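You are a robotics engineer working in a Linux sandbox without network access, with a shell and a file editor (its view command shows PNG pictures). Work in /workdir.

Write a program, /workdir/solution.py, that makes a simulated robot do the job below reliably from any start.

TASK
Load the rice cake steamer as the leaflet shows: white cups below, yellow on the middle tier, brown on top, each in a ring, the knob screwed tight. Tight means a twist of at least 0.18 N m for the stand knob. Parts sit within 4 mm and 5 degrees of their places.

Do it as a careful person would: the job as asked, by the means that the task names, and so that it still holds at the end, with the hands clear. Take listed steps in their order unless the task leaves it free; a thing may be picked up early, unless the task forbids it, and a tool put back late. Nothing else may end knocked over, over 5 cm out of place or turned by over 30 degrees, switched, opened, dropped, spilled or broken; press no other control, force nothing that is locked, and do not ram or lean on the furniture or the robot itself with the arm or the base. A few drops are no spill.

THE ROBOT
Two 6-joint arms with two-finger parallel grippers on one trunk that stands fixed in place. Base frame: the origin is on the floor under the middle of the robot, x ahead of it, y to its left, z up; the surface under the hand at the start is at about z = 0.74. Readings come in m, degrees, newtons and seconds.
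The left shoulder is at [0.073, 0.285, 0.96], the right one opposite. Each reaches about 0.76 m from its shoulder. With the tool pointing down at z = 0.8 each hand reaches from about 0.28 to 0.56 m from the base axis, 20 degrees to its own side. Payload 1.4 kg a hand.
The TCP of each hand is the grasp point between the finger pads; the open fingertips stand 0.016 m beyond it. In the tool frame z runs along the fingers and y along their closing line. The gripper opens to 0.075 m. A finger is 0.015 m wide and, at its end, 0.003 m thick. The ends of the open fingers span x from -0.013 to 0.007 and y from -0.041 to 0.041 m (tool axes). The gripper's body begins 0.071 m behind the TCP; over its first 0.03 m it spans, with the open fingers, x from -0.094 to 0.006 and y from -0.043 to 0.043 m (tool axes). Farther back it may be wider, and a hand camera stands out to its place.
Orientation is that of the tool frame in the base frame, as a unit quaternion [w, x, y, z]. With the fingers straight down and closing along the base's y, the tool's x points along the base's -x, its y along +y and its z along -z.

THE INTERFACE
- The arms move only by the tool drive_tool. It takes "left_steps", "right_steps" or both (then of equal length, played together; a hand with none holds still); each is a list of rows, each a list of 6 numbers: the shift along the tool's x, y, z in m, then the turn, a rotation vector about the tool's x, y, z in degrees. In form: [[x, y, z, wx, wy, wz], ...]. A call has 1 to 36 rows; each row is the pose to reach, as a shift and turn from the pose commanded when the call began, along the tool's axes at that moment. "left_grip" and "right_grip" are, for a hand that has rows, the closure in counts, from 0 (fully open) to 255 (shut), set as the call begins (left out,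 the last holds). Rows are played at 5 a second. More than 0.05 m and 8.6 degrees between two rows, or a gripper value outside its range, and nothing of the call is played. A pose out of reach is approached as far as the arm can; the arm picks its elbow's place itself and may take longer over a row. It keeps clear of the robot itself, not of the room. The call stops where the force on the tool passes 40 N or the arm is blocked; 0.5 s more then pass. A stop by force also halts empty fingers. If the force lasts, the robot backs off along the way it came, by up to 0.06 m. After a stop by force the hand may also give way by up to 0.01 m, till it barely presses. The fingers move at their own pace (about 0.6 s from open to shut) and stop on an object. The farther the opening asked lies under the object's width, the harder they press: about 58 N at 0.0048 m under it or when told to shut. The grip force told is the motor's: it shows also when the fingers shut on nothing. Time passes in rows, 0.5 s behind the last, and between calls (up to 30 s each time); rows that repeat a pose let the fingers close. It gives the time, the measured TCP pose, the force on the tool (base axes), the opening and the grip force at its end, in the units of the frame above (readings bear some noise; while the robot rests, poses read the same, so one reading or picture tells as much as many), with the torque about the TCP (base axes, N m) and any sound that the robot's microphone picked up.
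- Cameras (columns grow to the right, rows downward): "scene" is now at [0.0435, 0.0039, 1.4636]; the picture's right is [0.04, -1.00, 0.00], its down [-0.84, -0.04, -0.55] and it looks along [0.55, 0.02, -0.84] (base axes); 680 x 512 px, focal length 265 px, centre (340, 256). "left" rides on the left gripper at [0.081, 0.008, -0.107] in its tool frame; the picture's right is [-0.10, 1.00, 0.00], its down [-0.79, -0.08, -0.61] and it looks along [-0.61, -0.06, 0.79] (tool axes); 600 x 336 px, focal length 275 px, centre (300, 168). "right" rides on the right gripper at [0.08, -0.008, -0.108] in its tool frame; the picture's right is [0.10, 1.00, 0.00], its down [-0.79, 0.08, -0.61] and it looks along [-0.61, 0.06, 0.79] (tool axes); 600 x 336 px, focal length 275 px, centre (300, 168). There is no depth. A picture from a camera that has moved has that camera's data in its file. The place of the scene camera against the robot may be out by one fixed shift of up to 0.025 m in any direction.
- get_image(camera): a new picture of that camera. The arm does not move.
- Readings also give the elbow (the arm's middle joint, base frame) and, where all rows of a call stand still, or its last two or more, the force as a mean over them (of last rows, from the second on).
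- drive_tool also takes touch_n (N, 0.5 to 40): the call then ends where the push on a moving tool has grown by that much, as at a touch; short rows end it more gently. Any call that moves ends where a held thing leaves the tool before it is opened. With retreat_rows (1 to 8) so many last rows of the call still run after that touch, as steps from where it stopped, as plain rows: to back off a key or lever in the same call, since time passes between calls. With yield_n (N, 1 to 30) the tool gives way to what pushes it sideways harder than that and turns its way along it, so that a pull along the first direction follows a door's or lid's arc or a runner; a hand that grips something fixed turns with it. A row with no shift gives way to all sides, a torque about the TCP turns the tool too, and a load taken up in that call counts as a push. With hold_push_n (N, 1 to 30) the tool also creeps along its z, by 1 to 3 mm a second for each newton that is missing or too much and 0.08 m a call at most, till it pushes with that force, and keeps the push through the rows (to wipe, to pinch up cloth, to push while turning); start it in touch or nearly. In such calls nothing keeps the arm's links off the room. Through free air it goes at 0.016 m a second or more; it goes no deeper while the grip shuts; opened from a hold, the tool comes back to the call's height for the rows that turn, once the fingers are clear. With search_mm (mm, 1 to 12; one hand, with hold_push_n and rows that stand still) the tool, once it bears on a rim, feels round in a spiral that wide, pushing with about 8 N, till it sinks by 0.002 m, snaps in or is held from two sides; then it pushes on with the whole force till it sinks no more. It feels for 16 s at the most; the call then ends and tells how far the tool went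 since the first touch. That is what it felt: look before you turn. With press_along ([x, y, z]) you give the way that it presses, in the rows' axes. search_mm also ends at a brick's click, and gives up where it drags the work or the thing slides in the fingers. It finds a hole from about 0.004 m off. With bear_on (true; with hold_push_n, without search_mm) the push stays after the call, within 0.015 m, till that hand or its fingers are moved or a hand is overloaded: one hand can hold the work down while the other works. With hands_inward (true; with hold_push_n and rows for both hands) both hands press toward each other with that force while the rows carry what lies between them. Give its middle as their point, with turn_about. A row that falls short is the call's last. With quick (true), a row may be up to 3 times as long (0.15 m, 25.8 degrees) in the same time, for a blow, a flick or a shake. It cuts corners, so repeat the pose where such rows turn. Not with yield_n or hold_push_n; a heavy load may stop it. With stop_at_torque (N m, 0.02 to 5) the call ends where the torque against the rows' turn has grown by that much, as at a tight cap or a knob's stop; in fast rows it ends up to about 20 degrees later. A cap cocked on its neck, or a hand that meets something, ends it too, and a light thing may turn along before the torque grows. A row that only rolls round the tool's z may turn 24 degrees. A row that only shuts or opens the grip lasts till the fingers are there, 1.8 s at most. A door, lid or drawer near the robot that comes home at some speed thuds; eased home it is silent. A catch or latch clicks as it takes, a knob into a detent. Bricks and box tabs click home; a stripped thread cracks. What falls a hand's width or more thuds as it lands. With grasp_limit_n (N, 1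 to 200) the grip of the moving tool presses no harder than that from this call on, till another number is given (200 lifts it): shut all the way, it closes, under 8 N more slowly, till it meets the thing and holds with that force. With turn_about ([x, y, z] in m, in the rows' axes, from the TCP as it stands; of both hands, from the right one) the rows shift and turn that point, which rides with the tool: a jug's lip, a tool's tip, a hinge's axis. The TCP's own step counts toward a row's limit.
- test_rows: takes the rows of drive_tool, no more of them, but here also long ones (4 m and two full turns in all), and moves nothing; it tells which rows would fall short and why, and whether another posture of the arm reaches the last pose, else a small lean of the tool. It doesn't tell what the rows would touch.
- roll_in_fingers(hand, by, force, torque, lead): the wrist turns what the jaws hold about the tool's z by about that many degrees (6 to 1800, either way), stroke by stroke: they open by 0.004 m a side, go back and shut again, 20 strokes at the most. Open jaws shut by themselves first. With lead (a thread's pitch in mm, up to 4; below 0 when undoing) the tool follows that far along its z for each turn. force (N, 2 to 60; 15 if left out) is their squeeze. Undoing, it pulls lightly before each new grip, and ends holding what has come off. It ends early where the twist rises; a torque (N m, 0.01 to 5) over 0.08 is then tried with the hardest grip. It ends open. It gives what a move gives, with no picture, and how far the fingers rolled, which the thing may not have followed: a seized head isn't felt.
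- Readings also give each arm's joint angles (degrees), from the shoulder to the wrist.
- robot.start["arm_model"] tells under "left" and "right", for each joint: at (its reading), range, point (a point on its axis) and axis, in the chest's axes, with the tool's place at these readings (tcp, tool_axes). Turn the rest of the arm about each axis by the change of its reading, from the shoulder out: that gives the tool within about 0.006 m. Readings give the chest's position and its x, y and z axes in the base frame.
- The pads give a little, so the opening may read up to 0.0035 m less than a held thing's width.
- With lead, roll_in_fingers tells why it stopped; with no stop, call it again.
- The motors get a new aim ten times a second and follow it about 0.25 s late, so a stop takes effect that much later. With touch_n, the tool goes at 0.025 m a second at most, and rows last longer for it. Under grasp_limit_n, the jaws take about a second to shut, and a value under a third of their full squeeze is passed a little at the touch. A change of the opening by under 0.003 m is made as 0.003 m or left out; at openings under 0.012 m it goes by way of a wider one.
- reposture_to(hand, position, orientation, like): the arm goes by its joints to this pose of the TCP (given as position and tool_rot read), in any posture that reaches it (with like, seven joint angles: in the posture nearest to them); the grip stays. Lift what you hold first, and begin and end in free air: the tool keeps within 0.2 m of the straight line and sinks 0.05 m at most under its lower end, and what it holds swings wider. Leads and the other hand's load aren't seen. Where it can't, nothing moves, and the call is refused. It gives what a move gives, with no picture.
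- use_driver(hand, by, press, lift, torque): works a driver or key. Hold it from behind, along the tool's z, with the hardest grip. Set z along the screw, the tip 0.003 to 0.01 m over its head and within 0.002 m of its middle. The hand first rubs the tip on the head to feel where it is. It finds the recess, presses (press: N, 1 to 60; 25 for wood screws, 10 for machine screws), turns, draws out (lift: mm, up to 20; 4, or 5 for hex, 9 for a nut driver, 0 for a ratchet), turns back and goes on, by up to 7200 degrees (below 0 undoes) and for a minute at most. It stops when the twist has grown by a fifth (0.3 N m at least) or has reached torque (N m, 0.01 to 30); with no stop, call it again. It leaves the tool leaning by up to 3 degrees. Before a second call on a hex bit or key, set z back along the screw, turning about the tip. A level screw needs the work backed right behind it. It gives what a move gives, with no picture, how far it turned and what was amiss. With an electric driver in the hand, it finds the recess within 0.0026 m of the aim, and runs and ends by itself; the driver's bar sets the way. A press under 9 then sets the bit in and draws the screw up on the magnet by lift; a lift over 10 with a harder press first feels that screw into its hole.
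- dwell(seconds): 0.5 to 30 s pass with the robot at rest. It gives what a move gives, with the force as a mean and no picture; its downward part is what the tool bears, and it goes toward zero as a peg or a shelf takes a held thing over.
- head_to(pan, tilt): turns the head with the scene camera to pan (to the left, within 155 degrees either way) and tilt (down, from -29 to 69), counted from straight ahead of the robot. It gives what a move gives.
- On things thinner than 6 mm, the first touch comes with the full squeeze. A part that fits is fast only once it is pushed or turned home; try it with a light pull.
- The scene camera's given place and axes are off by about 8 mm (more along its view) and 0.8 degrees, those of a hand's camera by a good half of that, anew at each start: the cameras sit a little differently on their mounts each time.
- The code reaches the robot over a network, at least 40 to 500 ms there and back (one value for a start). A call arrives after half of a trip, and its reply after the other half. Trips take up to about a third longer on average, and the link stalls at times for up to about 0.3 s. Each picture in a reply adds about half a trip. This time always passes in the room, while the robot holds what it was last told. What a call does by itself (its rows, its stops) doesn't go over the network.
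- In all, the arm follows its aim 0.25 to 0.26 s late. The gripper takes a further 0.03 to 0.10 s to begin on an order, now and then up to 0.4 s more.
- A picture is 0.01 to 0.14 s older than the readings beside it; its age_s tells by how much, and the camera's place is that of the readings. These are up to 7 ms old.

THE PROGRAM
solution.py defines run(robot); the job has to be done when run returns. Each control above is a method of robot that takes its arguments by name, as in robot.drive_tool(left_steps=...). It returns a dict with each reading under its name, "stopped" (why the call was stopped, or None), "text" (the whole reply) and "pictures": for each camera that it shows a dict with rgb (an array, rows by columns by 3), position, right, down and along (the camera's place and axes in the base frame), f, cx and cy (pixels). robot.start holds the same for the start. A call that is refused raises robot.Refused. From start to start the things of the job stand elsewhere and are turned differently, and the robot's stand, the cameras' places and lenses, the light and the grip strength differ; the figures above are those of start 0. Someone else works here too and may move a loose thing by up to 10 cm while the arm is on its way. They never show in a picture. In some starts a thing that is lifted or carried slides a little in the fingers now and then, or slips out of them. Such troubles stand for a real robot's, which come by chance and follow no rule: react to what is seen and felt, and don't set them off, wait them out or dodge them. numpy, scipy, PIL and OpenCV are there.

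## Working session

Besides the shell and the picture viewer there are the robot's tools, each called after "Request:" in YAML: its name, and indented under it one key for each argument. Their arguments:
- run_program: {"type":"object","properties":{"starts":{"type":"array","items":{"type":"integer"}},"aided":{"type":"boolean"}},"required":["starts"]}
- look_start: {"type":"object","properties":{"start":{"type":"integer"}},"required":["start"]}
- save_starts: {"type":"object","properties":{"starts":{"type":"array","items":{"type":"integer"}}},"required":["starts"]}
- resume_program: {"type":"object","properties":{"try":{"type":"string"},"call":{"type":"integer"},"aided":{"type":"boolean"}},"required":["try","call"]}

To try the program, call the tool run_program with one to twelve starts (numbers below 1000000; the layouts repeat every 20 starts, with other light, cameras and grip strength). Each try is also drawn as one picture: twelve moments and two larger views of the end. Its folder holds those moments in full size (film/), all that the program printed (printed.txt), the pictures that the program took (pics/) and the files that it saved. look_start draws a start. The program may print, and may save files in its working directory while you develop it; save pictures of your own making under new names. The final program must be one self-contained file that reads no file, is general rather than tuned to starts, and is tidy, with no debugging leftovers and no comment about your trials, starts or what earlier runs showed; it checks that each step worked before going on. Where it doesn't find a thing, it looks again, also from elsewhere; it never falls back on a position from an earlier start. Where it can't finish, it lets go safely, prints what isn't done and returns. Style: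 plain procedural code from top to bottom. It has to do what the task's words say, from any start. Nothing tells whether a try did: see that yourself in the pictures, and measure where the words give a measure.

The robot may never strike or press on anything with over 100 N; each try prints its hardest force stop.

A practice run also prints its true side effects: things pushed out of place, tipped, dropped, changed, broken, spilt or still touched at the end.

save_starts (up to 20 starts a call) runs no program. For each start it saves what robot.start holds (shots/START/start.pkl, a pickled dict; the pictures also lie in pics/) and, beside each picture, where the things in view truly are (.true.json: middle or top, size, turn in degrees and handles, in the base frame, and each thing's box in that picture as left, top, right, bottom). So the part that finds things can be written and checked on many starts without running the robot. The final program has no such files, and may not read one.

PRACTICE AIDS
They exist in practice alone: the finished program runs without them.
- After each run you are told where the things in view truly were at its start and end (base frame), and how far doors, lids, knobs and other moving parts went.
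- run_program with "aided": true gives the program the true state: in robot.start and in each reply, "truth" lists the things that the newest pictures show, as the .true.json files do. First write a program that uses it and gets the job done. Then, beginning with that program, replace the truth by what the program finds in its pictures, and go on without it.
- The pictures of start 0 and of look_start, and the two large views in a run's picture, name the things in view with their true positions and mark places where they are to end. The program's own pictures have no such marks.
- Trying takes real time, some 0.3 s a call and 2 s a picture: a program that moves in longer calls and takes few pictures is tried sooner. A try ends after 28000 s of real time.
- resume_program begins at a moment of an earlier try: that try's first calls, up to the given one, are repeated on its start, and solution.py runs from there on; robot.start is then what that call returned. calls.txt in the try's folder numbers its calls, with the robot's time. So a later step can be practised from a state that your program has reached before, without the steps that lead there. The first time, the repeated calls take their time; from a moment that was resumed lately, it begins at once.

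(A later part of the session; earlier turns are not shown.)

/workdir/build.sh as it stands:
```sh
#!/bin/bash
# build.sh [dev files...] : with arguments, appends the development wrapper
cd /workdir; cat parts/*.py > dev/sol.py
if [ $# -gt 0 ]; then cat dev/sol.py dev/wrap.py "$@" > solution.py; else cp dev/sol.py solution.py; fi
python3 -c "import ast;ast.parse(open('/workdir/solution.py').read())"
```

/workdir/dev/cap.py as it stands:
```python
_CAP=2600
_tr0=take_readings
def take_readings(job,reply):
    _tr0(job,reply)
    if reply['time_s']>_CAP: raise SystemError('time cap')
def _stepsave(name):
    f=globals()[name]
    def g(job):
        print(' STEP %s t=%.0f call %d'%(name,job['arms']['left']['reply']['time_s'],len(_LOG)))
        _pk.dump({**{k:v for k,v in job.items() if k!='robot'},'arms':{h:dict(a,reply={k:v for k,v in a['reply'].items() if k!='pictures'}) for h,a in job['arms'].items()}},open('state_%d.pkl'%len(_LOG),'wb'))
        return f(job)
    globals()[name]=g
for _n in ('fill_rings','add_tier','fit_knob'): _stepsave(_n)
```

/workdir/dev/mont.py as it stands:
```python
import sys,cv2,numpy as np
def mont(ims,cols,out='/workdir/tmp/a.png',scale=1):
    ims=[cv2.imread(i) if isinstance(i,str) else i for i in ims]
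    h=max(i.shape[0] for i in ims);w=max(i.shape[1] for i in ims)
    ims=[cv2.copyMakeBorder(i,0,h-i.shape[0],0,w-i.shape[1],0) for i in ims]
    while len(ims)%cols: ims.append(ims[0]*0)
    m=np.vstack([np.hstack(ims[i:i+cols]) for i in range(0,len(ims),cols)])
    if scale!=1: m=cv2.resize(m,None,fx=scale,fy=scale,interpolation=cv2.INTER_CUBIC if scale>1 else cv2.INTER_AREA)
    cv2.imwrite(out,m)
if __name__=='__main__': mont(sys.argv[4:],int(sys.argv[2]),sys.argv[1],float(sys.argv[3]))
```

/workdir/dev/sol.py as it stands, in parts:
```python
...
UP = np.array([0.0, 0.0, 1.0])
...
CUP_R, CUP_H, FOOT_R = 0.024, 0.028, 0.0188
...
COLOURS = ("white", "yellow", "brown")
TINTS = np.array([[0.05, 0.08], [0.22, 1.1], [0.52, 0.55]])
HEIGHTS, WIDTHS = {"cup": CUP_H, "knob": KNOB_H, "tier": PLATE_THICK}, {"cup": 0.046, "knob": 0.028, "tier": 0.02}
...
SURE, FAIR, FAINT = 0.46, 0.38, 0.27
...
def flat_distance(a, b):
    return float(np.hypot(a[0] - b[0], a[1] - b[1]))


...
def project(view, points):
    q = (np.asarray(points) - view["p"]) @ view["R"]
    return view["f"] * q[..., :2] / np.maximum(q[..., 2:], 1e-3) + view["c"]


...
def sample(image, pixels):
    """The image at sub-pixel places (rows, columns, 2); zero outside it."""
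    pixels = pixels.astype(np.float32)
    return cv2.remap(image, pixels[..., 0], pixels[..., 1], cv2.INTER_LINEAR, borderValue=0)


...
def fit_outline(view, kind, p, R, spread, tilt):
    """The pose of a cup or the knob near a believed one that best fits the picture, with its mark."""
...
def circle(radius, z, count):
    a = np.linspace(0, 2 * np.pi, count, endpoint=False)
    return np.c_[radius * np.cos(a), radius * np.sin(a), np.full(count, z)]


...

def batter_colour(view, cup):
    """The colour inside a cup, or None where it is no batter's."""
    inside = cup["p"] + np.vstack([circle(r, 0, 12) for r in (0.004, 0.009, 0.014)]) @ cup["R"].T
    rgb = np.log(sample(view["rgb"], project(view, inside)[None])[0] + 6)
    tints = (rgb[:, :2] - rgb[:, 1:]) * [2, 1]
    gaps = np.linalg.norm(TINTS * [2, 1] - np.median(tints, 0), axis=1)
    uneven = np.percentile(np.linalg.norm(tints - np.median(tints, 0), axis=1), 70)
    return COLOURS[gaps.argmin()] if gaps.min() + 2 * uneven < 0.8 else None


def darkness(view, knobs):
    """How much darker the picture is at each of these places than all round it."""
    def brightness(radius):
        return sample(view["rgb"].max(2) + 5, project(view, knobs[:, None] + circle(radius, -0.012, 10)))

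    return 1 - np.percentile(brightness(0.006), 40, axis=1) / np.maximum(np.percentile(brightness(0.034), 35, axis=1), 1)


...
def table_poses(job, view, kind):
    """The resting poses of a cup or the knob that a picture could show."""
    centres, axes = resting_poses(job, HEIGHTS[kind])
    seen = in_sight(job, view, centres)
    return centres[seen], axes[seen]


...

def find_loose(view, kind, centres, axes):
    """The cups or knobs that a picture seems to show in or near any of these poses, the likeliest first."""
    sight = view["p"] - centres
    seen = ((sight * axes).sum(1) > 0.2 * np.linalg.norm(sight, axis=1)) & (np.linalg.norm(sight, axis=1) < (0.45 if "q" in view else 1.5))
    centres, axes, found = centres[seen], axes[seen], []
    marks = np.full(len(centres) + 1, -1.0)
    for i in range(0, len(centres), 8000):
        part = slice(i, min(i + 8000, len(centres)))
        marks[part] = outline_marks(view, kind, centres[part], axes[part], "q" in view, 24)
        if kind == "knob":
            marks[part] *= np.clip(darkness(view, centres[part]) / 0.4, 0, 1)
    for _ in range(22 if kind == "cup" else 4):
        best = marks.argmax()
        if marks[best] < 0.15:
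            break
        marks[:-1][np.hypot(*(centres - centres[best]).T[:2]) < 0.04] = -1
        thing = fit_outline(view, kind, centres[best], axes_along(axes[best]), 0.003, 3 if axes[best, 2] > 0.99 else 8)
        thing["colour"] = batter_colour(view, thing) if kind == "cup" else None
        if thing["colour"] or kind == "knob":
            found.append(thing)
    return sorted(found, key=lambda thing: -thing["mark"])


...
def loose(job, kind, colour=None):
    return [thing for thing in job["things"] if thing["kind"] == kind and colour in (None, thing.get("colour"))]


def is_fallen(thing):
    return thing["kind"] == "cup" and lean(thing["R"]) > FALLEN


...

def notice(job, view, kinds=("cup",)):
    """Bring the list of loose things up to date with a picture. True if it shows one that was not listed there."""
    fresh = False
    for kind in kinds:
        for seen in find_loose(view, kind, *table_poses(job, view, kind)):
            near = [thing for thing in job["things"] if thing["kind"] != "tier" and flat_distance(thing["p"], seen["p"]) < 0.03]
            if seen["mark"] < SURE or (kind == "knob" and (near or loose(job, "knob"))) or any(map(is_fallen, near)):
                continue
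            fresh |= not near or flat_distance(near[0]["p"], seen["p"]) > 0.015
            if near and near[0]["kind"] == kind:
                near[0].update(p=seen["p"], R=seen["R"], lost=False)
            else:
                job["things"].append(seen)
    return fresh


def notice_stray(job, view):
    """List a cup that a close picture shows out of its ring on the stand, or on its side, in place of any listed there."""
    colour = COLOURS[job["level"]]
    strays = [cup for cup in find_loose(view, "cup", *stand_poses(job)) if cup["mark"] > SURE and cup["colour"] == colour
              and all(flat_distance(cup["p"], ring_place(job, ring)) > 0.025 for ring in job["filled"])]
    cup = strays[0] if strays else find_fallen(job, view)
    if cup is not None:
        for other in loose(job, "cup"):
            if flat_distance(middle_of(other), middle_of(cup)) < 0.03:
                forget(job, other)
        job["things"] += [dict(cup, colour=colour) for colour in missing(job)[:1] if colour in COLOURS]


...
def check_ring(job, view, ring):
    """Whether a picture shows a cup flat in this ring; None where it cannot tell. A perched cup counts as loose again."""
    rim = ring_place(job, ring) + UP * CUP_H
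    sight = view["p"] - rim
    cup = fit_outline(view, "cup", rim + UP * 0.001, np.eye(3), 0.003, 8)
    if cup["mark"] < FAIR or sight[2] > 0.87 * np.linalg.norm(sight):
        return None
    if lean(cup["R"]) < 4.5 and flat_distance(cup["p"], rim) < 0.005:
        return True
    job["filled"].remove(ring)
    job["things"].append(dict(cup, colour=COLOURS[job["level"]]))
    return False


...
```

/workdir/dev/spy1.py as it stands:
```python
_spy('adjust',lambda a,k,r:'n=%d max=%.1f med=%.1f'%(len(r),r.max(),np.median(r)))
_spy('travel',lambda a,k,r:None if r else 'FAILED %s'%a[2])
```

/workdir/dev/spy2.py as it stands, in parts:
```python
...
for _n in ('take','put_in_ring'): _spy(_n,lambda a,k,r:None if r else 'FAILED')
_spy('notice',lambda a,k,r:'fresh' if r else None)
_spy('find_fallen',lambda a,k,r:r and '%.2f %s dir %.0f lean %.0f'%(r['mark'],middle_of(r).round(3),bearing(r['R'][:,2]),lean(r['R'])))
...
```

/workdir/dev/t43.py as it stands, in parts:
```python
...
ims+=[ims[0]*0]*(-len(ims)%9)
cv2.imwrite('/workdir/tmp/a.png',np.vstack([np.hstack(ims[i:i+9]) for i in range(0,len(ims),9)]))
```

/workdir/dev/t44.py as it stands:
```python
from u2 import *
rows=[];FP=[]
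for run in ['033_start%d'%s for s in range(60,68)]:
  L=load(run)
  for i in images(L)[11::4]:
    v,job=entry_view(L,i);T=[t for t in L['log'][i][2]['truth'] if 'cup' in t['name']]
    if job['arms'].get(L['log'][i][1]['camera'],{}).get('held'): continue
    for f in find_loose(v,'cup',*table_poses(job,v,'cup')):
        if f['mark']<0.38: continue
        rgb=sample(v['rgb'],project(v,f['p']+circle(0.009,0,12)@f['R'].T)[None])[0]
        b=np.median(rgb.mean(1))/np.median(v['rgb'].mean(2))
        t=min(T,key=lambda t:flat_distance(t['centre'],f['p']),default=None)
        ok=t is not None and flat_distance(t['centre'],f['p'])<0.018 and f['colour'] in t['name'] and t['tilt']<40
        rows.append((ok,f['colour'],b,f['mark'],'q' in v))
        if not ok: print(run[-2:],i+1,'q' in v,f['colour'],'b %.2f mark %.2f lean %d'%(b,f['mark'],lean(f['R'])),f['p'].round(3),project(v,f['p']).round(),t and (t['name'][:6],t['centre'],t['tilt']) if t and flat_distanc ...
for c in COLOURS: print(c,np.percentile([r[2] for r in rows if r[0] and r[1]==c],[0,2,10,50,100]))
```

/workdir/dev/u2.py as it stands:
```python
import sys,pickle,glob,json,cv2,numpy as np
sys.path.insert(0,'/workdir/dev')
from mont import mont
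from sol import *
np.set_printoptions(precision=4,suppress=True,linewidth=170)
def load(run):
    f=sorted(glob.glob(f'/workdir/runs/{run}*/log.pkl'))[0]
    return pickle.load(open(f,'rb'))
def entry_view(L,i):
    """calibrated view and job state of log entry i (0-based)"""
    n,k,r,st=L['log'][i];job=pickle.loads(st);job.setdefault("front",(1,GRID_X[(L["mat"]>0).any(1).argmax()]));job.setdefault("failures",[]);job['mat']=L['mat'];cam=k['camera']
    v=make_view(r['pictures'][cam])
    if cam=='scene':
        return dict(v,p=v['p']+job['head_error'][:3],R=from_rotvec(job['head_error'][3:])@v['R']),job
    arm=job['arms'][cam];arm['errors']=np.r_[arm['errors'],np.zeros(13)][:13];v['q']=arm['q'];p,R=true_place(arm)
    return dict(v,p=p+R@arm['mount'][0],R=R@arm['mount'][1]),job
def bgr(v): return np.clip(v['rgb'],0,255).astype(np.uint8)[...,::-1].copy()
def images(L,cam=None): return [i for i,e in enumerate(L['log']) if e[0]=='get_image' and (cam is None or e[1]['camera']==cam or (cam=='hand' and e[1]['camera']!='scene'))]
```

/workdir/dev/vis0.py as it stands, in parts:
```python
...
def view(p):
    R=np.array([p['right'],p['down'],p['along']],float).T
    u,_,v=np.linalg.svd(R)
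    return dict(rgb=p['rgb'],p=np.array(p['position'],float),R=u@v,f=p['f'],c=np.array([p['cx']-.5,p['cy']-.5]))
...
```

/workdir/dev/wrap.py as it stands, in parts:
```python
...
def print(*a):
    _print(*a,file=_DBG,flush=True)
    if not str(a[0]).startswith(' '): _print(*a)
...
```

```bash
cd /workdir/dev; cat > t45.py <<'E'
from u2 import *
ims=[]
for s,i,u in ((60,237,(53,125)),(62,123,(405,169)),(65,157,(398,37)),(65,157,(458,174)),(66,63,(255,171)),(64,204,(349,220)),(67,85,(344,190)),(65,93,(225,180)),(62,59,(368,176)),(63,117,(91,65)),(65,206,(532,275)),(63,154,(553,179))):
    L=load('033_start%d'%s);v,job=entry_view(L,i-1);k=1.6
    im=cv2.warpAffine(bgr(v),np.array([[k,0,120-k*u[0]],[0,k,120-k*u[1]]]),(240,240))
    F=find_loose(v,'cup',*table_poses(job,v,'cup'))
    f=min(F,key=lambda f:np.linalg.norm(project(v,f['p'])-u))
    for q in (project(v,f['p']+circle(CUP_R,0,14)@f['R'].T)-u)*k+120: cv2.circle(im,(int(q[0]),int(q[1])),1,(0,0,255),-1)
    rgb=sample(v['rgb'],project(v,f['p']+circle(0.009,0,12)@f['R'].T)[None])[0];print(s,i,np.median(rgb,0),(f['p']-v['p']).round(2))
    cv2.putText(im,'%d %d'%(s,i),(2,14),0,0.5,(255,0,255),2);ims.append(im)
cv2.imwrite('/workdir/tmp/a.png',np.vstack([np.hstack(ims[i:i+6]) for i in range(0,len(ims),6)]))
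E
python3 t45.py
```

```text
60 237 [159.4814 126.0586 109.9043] [-0.03  0.18 -0.18]
62 123 [155.4297 118.3555  98.9805] [ 0.04  0.12 -0.16]
65 157 [230.3662 195.2563 123.311 ] [-0.02  0.1  -0.15]
65 157 [242.4873 206.0522 135.2554] [-0.08  0.28 -0.15]
66 63 [159.04   121.5469 101.0957] [ 0.02  0.12 -0.21]
64 204 [127.5059 106.2773  90.6118] [ 0.27 -0.16 -0.19]
67 85 [92.7275 84.2368 88.6777] [ 0.08 -0.18 -0.14]
65 93 [43.2803 43.1514 44.6172] [ 0.07 -0.14 -0.14]
62 59 [48.7031 48.8125 49.8281] [ 0.11  0.11 -0.15]
63 117 [110.0703  70.8252  47.0547] [ 0.16 -0.07 -0.09]
65 206 [244.7358 195.0005  69.2539] [ 0.31 -0.11 -0.16]
63 154 [23.1934 29.2031 39.6113] [ 0.03  0.39 -0.11]
```

View /workdir/tmp/a.png

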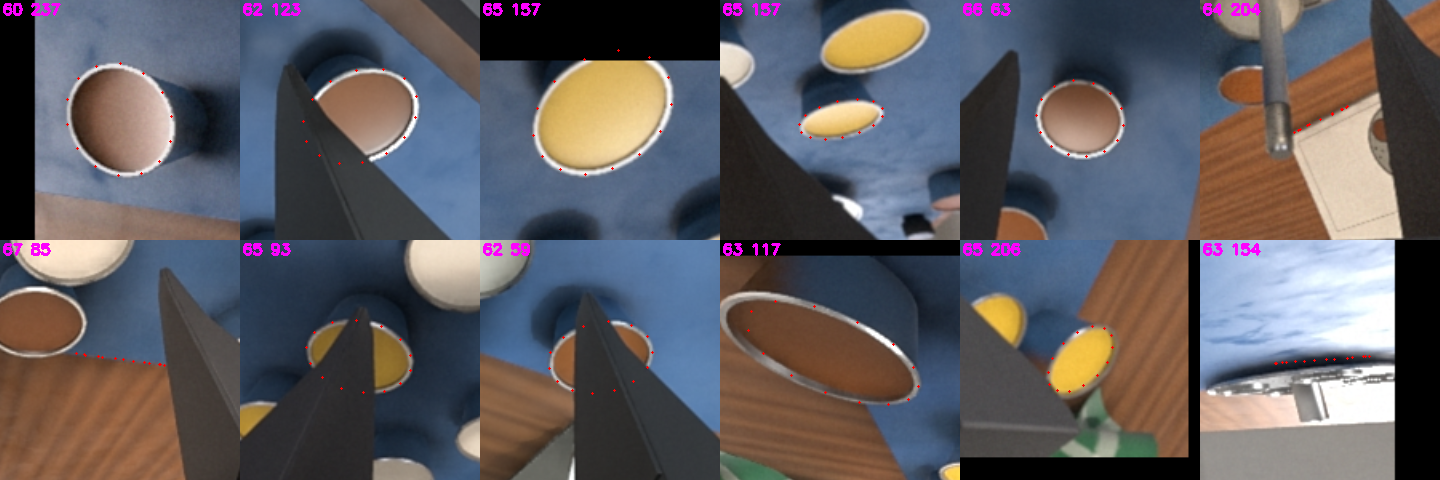

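```bash
cd /workdir/dev; cat > t46.py <<'E'
from u2 import *
rows=[]
for run in sorted(glob.glob('/workdir/runs/028*')+glob.glob('/workdir/runs/033*')+glob.glob('/workdir/runs/029*')):
  run=run.split('/')[-1];L=load(run)
  for i in images(L)[11::3][:40]+images(L,'scene')[1:3]:
    v,job=entry_view(L,i);T=[t for t in L['log'][i][2]['truth'] if 'cup' in t['name'] and t['tilt']<30]
    for t in T:
        P=np.array(t['centre'])+UP*0.014;u=project(v,P);H,W=v['rgb'].shape[:2];s=v['p']-P
        if not(10<u[0]<W-10 and 10<u[1]<H-10) or s[2]<0.2*np.linalg.norm(s) or ('q' in v and np.linalg.norm(s)>0.4): continue
        if 'q' in v and u[1]>170 and np.random.rand()<0.6: continue
        f=fit_outline(v,'cup',P,np.eye(3),0.004,5)
        if f['mark']<0.4: continue
        inside=f["p"]+np.vstack([circle(r,0,12) for r in (0.004,0.009,0.014)])@f["R"].T
        rows.append((run,i+1,'q' in v,t['name'].split()[0],sample(v['rgb'],project(v,inside)[None])[0],np.median(v['rgb'].mean(2)),batter_colour(v,f),u))
pickle.dump(rows,open('/workdir/tmp/colours.pkl','wb'));print(len(rows))
E
time python3 t46.py; cat > t47.py <<'E'
from u2 import *
rows=pickle.load(open('/workdir/tmp/colours.pkl','rb'))
im=np.full((700,1400,3),255,np.uint8);C={'white':(90,90,90),'yellow':(0,190,220),'brown':(30,60,170)}
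for run,i,q,c,rgb,med,old,u in rows:
    l=np.log(rgb+6);t=np.median(l[:,:2]-l[:,1:],0);b=np.median(rgb.mean(1))/med
    cv2.circle(im,(int(150+t[0]*700),int(600-t[1]*330)),3,C[c],-1 if q else 1)
    cv2.circle(im,(int(800+b*150),int(600-t.sum()*300)),3,C[c],-1 if q else 1)
for x in np.arange(-0.1,0.8,0.1): cv2.putText(im,'%.1f'%x,(int(140+x*700),690),0,0.4,(0,0,0))
for y in np.arange(-0.2,1.7,0.2): cv2.putText(im,'%.1f'%y,(5,int(604-y*330)),0,0.4,(0,0,0));cv2.putText(im,'%.1f'%y,(760,int(604-y*300)),0,0.4,(0,0,0))
for x in np.arange(0,4,0.5): cv2.putText(im,'%.1f'%x,(int(790+x*150),690),0,0.4,(0,0,0))
cv2.imwrite('/workdir/tmp/a.png',im)
from collections import Counter
print(Counter((r[3],r[6]) for r in rows))
E
python3 t47.py
```

```text
1254
Counter({('yellow', 'yellow'): 414, ('white', 'white'): 409, ('brown', 'brown'): 379, ('yellow', 'white'): 14, ('yellow', None): 13, ('brown', 'white'): 11, ('brown', None): 8, ('white', 'yellow'): 6})
real	1m38.987s
user	1m38.002s
sys	0m1.902s
```

View /workdir/tmp/a.png

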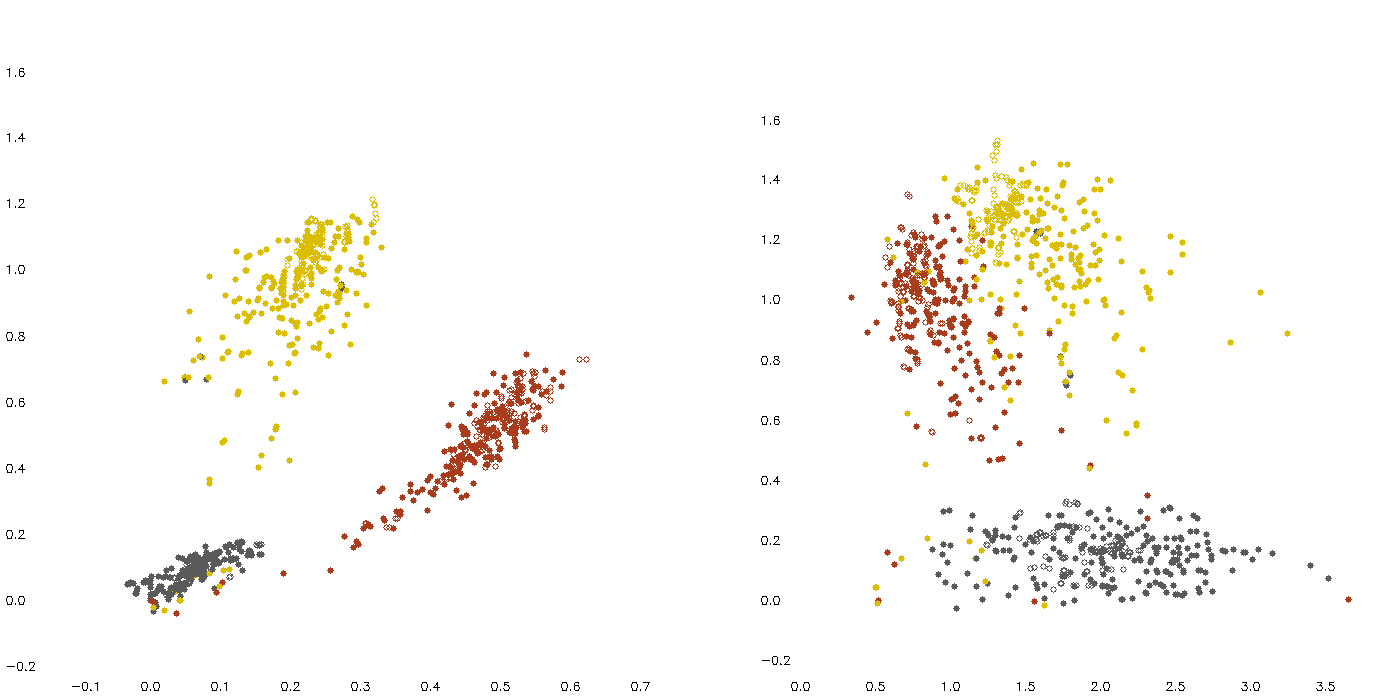

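```bash
cd /workdir; cat > tmp/edit4.py <<'E'
import sys; sys.path.insert(0,'/workdir/dev'); from ed import *
sub('00_head','TINTS = np.array([[0.05, 0.08], [0.22, 1.1], [0.52, 0.55]])','''# The batters' tints, log(red / green) and log(green / blue), from pale with glare to full.
TINTS = np.linspace([[0.0, 0.04], [0.12, 0.45], [0.27, 0.14]], [[0.12, 0.15], [0.26, 1.2], [0.57, 0.66]], 6)''')
cut('55_find','def batter_colour','def darkness','''def batter_colour(view, cup):
    """The colour inside a cup, or None where it is no batter's."""
    inside = cup["p"] + np.vstack([circle(r, 0, 12) for r in (0.004, 0.009, 0.014)]) @ cup["R"].T
    rgb = sample(view["rgb"], project(view, inside)[None])[0] + 6
    tints = np.log(rgb[:, :2] / rgb[:, 1:]) * [2, 1]
    gaps = np.linalg.norm(TINTS * [2, 1] - np.median(tints, 0), axis=2).min(0)
    uneven = np.percentile(np.linalg.norm(tints - np.median(tints, 0), axis=1), 70)
    too_dark = gaps.argmin() == 0 and np.median(rgb) < 0.9 * np.median(view["rgb"])
    return None if gaps.min() + 2 * uneven > 0.7 or too_dark else COLOURS[gaps.argmin()]


''')
sub('55_find','''    seen = ((sight * axes).sum(1) > 0.2 * np.linalg.norm(sight, axis=1)) & (np.linalg.norm(sight, axis=1) < (0.45 if "q" in view else 1.5))
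''','''    seen = (facing(view, centres, axes) > 0.2) & (np.linalg.norm(view["p"] - centres, axis=1) < (0.4 if "q" in view else 1.5))
''')
sub('55_find','''    sight = view["p"] - centres
    seen = (facing''','''    seen = (facing''')
sub('55_find','''        if thing["colour"] or kind == "knob":
''','''        if (thing["colour"] or kind == "knob") and facing(view, thing["p"], thing["R"][:, 2]) > 0.18:
''')
sub('55_find','def find_loose','''def facing(view, centres, axes):
    """How squarely things turn their tops to the camera: 1 from straight above, 0 from the side."""
    sight = view["p"] - centres
    return (sight * axes).sum(-1) / np.linalg.norm(sight, axis=-1)


def find_loose''')
sub('70_cups','''    sight = view["p"] - rim
''','')
sub('70_cups','sight[2] > 0.87 * np.linalg.norm(sight)','facing(view, rim, UP) > 0.87')
sub('55_find','fresh |= not near or flat_distance(near[0]["p"], seen["p"]) > 0.015','fresh |= not near')
E
python3 tmp/edit4.py; ./build.sh; cd dev; cat > t48.py <<'E'
from u2 import *
from collections import Counter
rows=pickle.load(open('/workdir/tmp/colours.pkl','rb'));c=Counter()
for run,i,q,col,rgb,med,old,u in rows:
    rgb=rgb+6;tints=np.log(rgb[:,:2]/rgb[:,1:])*[2,1];gaps=np.linalg.norm(TINTS*[2,1]-np.median(tints,0),axis=2).min(0)
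    un=np.percentile(np.linalg.norm(tints-np.median(tints,0),axis=1),70)
    r=None if gaps.min()+2*un>0.7 or (gaps.argmin()==0 and np.median(rgb)<0.9*med) else COLOURS[gaps.argmin()]
    c[q,col,r]+=1
    if r not in (col,None) and col!='white': print(run,i,col,r,u.round(),np.median(rgb,0).round(),round(un,2))
print(sorted(c.items(),key=str))
E
python3 t48.py; python3 t44.py | tail -12
```

```text
028_start46 45 brown white [560. 155.] [178. 147. 136.] 0.11
029_start42 423 yellow white [221.  79.] [154. 145. 134.] 0.02
029_start42 423 yellow white [361.  90.] [162. 149. 138.] 0.01
029_start44 129 brown white [112. 233.] [143. 141. 143.] 0.02
029_start44 340 yellow white [353. 158.] [161. 162. 165.] 0.02
033_start60 98 yellow white [442. 224.] [117. 113. 110.] 0.01
033_start65 273 brown white [274. 252.] [260. 259. 260.] 0.07
[((False, 'brown', 'brown'), 218), ((False, 'white', 'white'), 210), ((False, 'yellow', 'yellow'), 224), ((True, 'brown', 'brown'), 174), ((True, 'brown', 'white'), 3), ((True, 'brown', None), 3), ((True, 'white', 'white'), 199), ((True, 'white', 'yellow'), 6), ((True, 'yellow', 'white'), 4), ((True, 'yellow', 'yellow'), 195), ((True, 'yellow', None), 18)]
60 98 True white b 1.27 mark 0.42 lean 0 [ 0.516 -0.234  0.778] [440. 223.] ('yellow', [0.517, -0.233, 0.764], 0)
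61 41 False white b 1.09 mark 0.38 lean 0 [0.7   0.058 0.778] [388. 188.] 
63 117 True brown b 0.78 mark 0.52 lean 4 [ 0.424 -0.367  0.769] [91. 65.] ('brown ', [0.405, -0.36, 0.764], 0)
65 188 True brown b 0.82 mark 0.40 lean 17 [0.59  0.142 0.773] [528. 268.] 
65 206 True yellow b 1.78 mark 0.62 lean 0 [ 0.594 -0.274  0.768] [532. 275.] ('yellow', [0.57, -0.265, 0.764], 0)
65 241 True yellow b 1.80 mark 0.59 lean 1 [ 0.596 -0.275  0.768] [542. 267.] ('yellow', [0.57, -0.265, 0.764], 0)
white [1.084  1.2533 1.6096 2.0542 3.5619]
yellow [1.1086 1.1448 1.2513 1.5047 2.3202]
brown [0.6109 0.6126 0.6545 0.8704 1.9573]
```

```bash
cd /workdir; cat > tmp/edit5.py <<'E'
import sys; sys.path.insert(0,'/workdir/dev'); from ed import *
cut('55_find','def notice(job','def notice_stray','''def notice(job, view, kinds=("cup",)):
    """Bring the list of loose things up to date with a picture. True if it shows one that was not listed there."""
    fresh = False
    for kind in kinds:
        for seen in find_loose(view, kind, *table_poses(job, view, kind)):
            near = [thing for thing in job["things"] if thing["kind"] != "tier" and flat_distance(thing["p"], seen["p"]) < 0.035]
            if seen["mark"] > SURE and not near and not (kind == "knob" and loose(job, "knob")):
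                job["things"].append(seen)
                fresh = True
            elif seen["mark"] > 0.6 and near and np.linalg.norm(seen["p"] - view["p"]) < 0.3:
                if near[0].get("colour") == seen["colour"] and not is_fallen(near[0]):
                    near[0].update(p=seen["p"], R=seen["R"], lost=False)
    return fresh


''')
E
python3 tmp/edit5.py; sed -i "s/_spy('notice',lambda a,k,r:'fresh' if r else None)/_spy('notice',lambda a,k,r:'fresh %s missing %s'%([(t.get('colour'),t['p'].round(3)[:2]) for t in a[0]['things'][-1:]],missing(a[0])) if r else None)/" dev/spy2.py; ./build.sh dev/spy1.py dev/spy2.py dev/cap.py; python3 -m pyflakes dev/sol.py 2>&1 | head
```

```text
python3.13: No module named pyflakes
```

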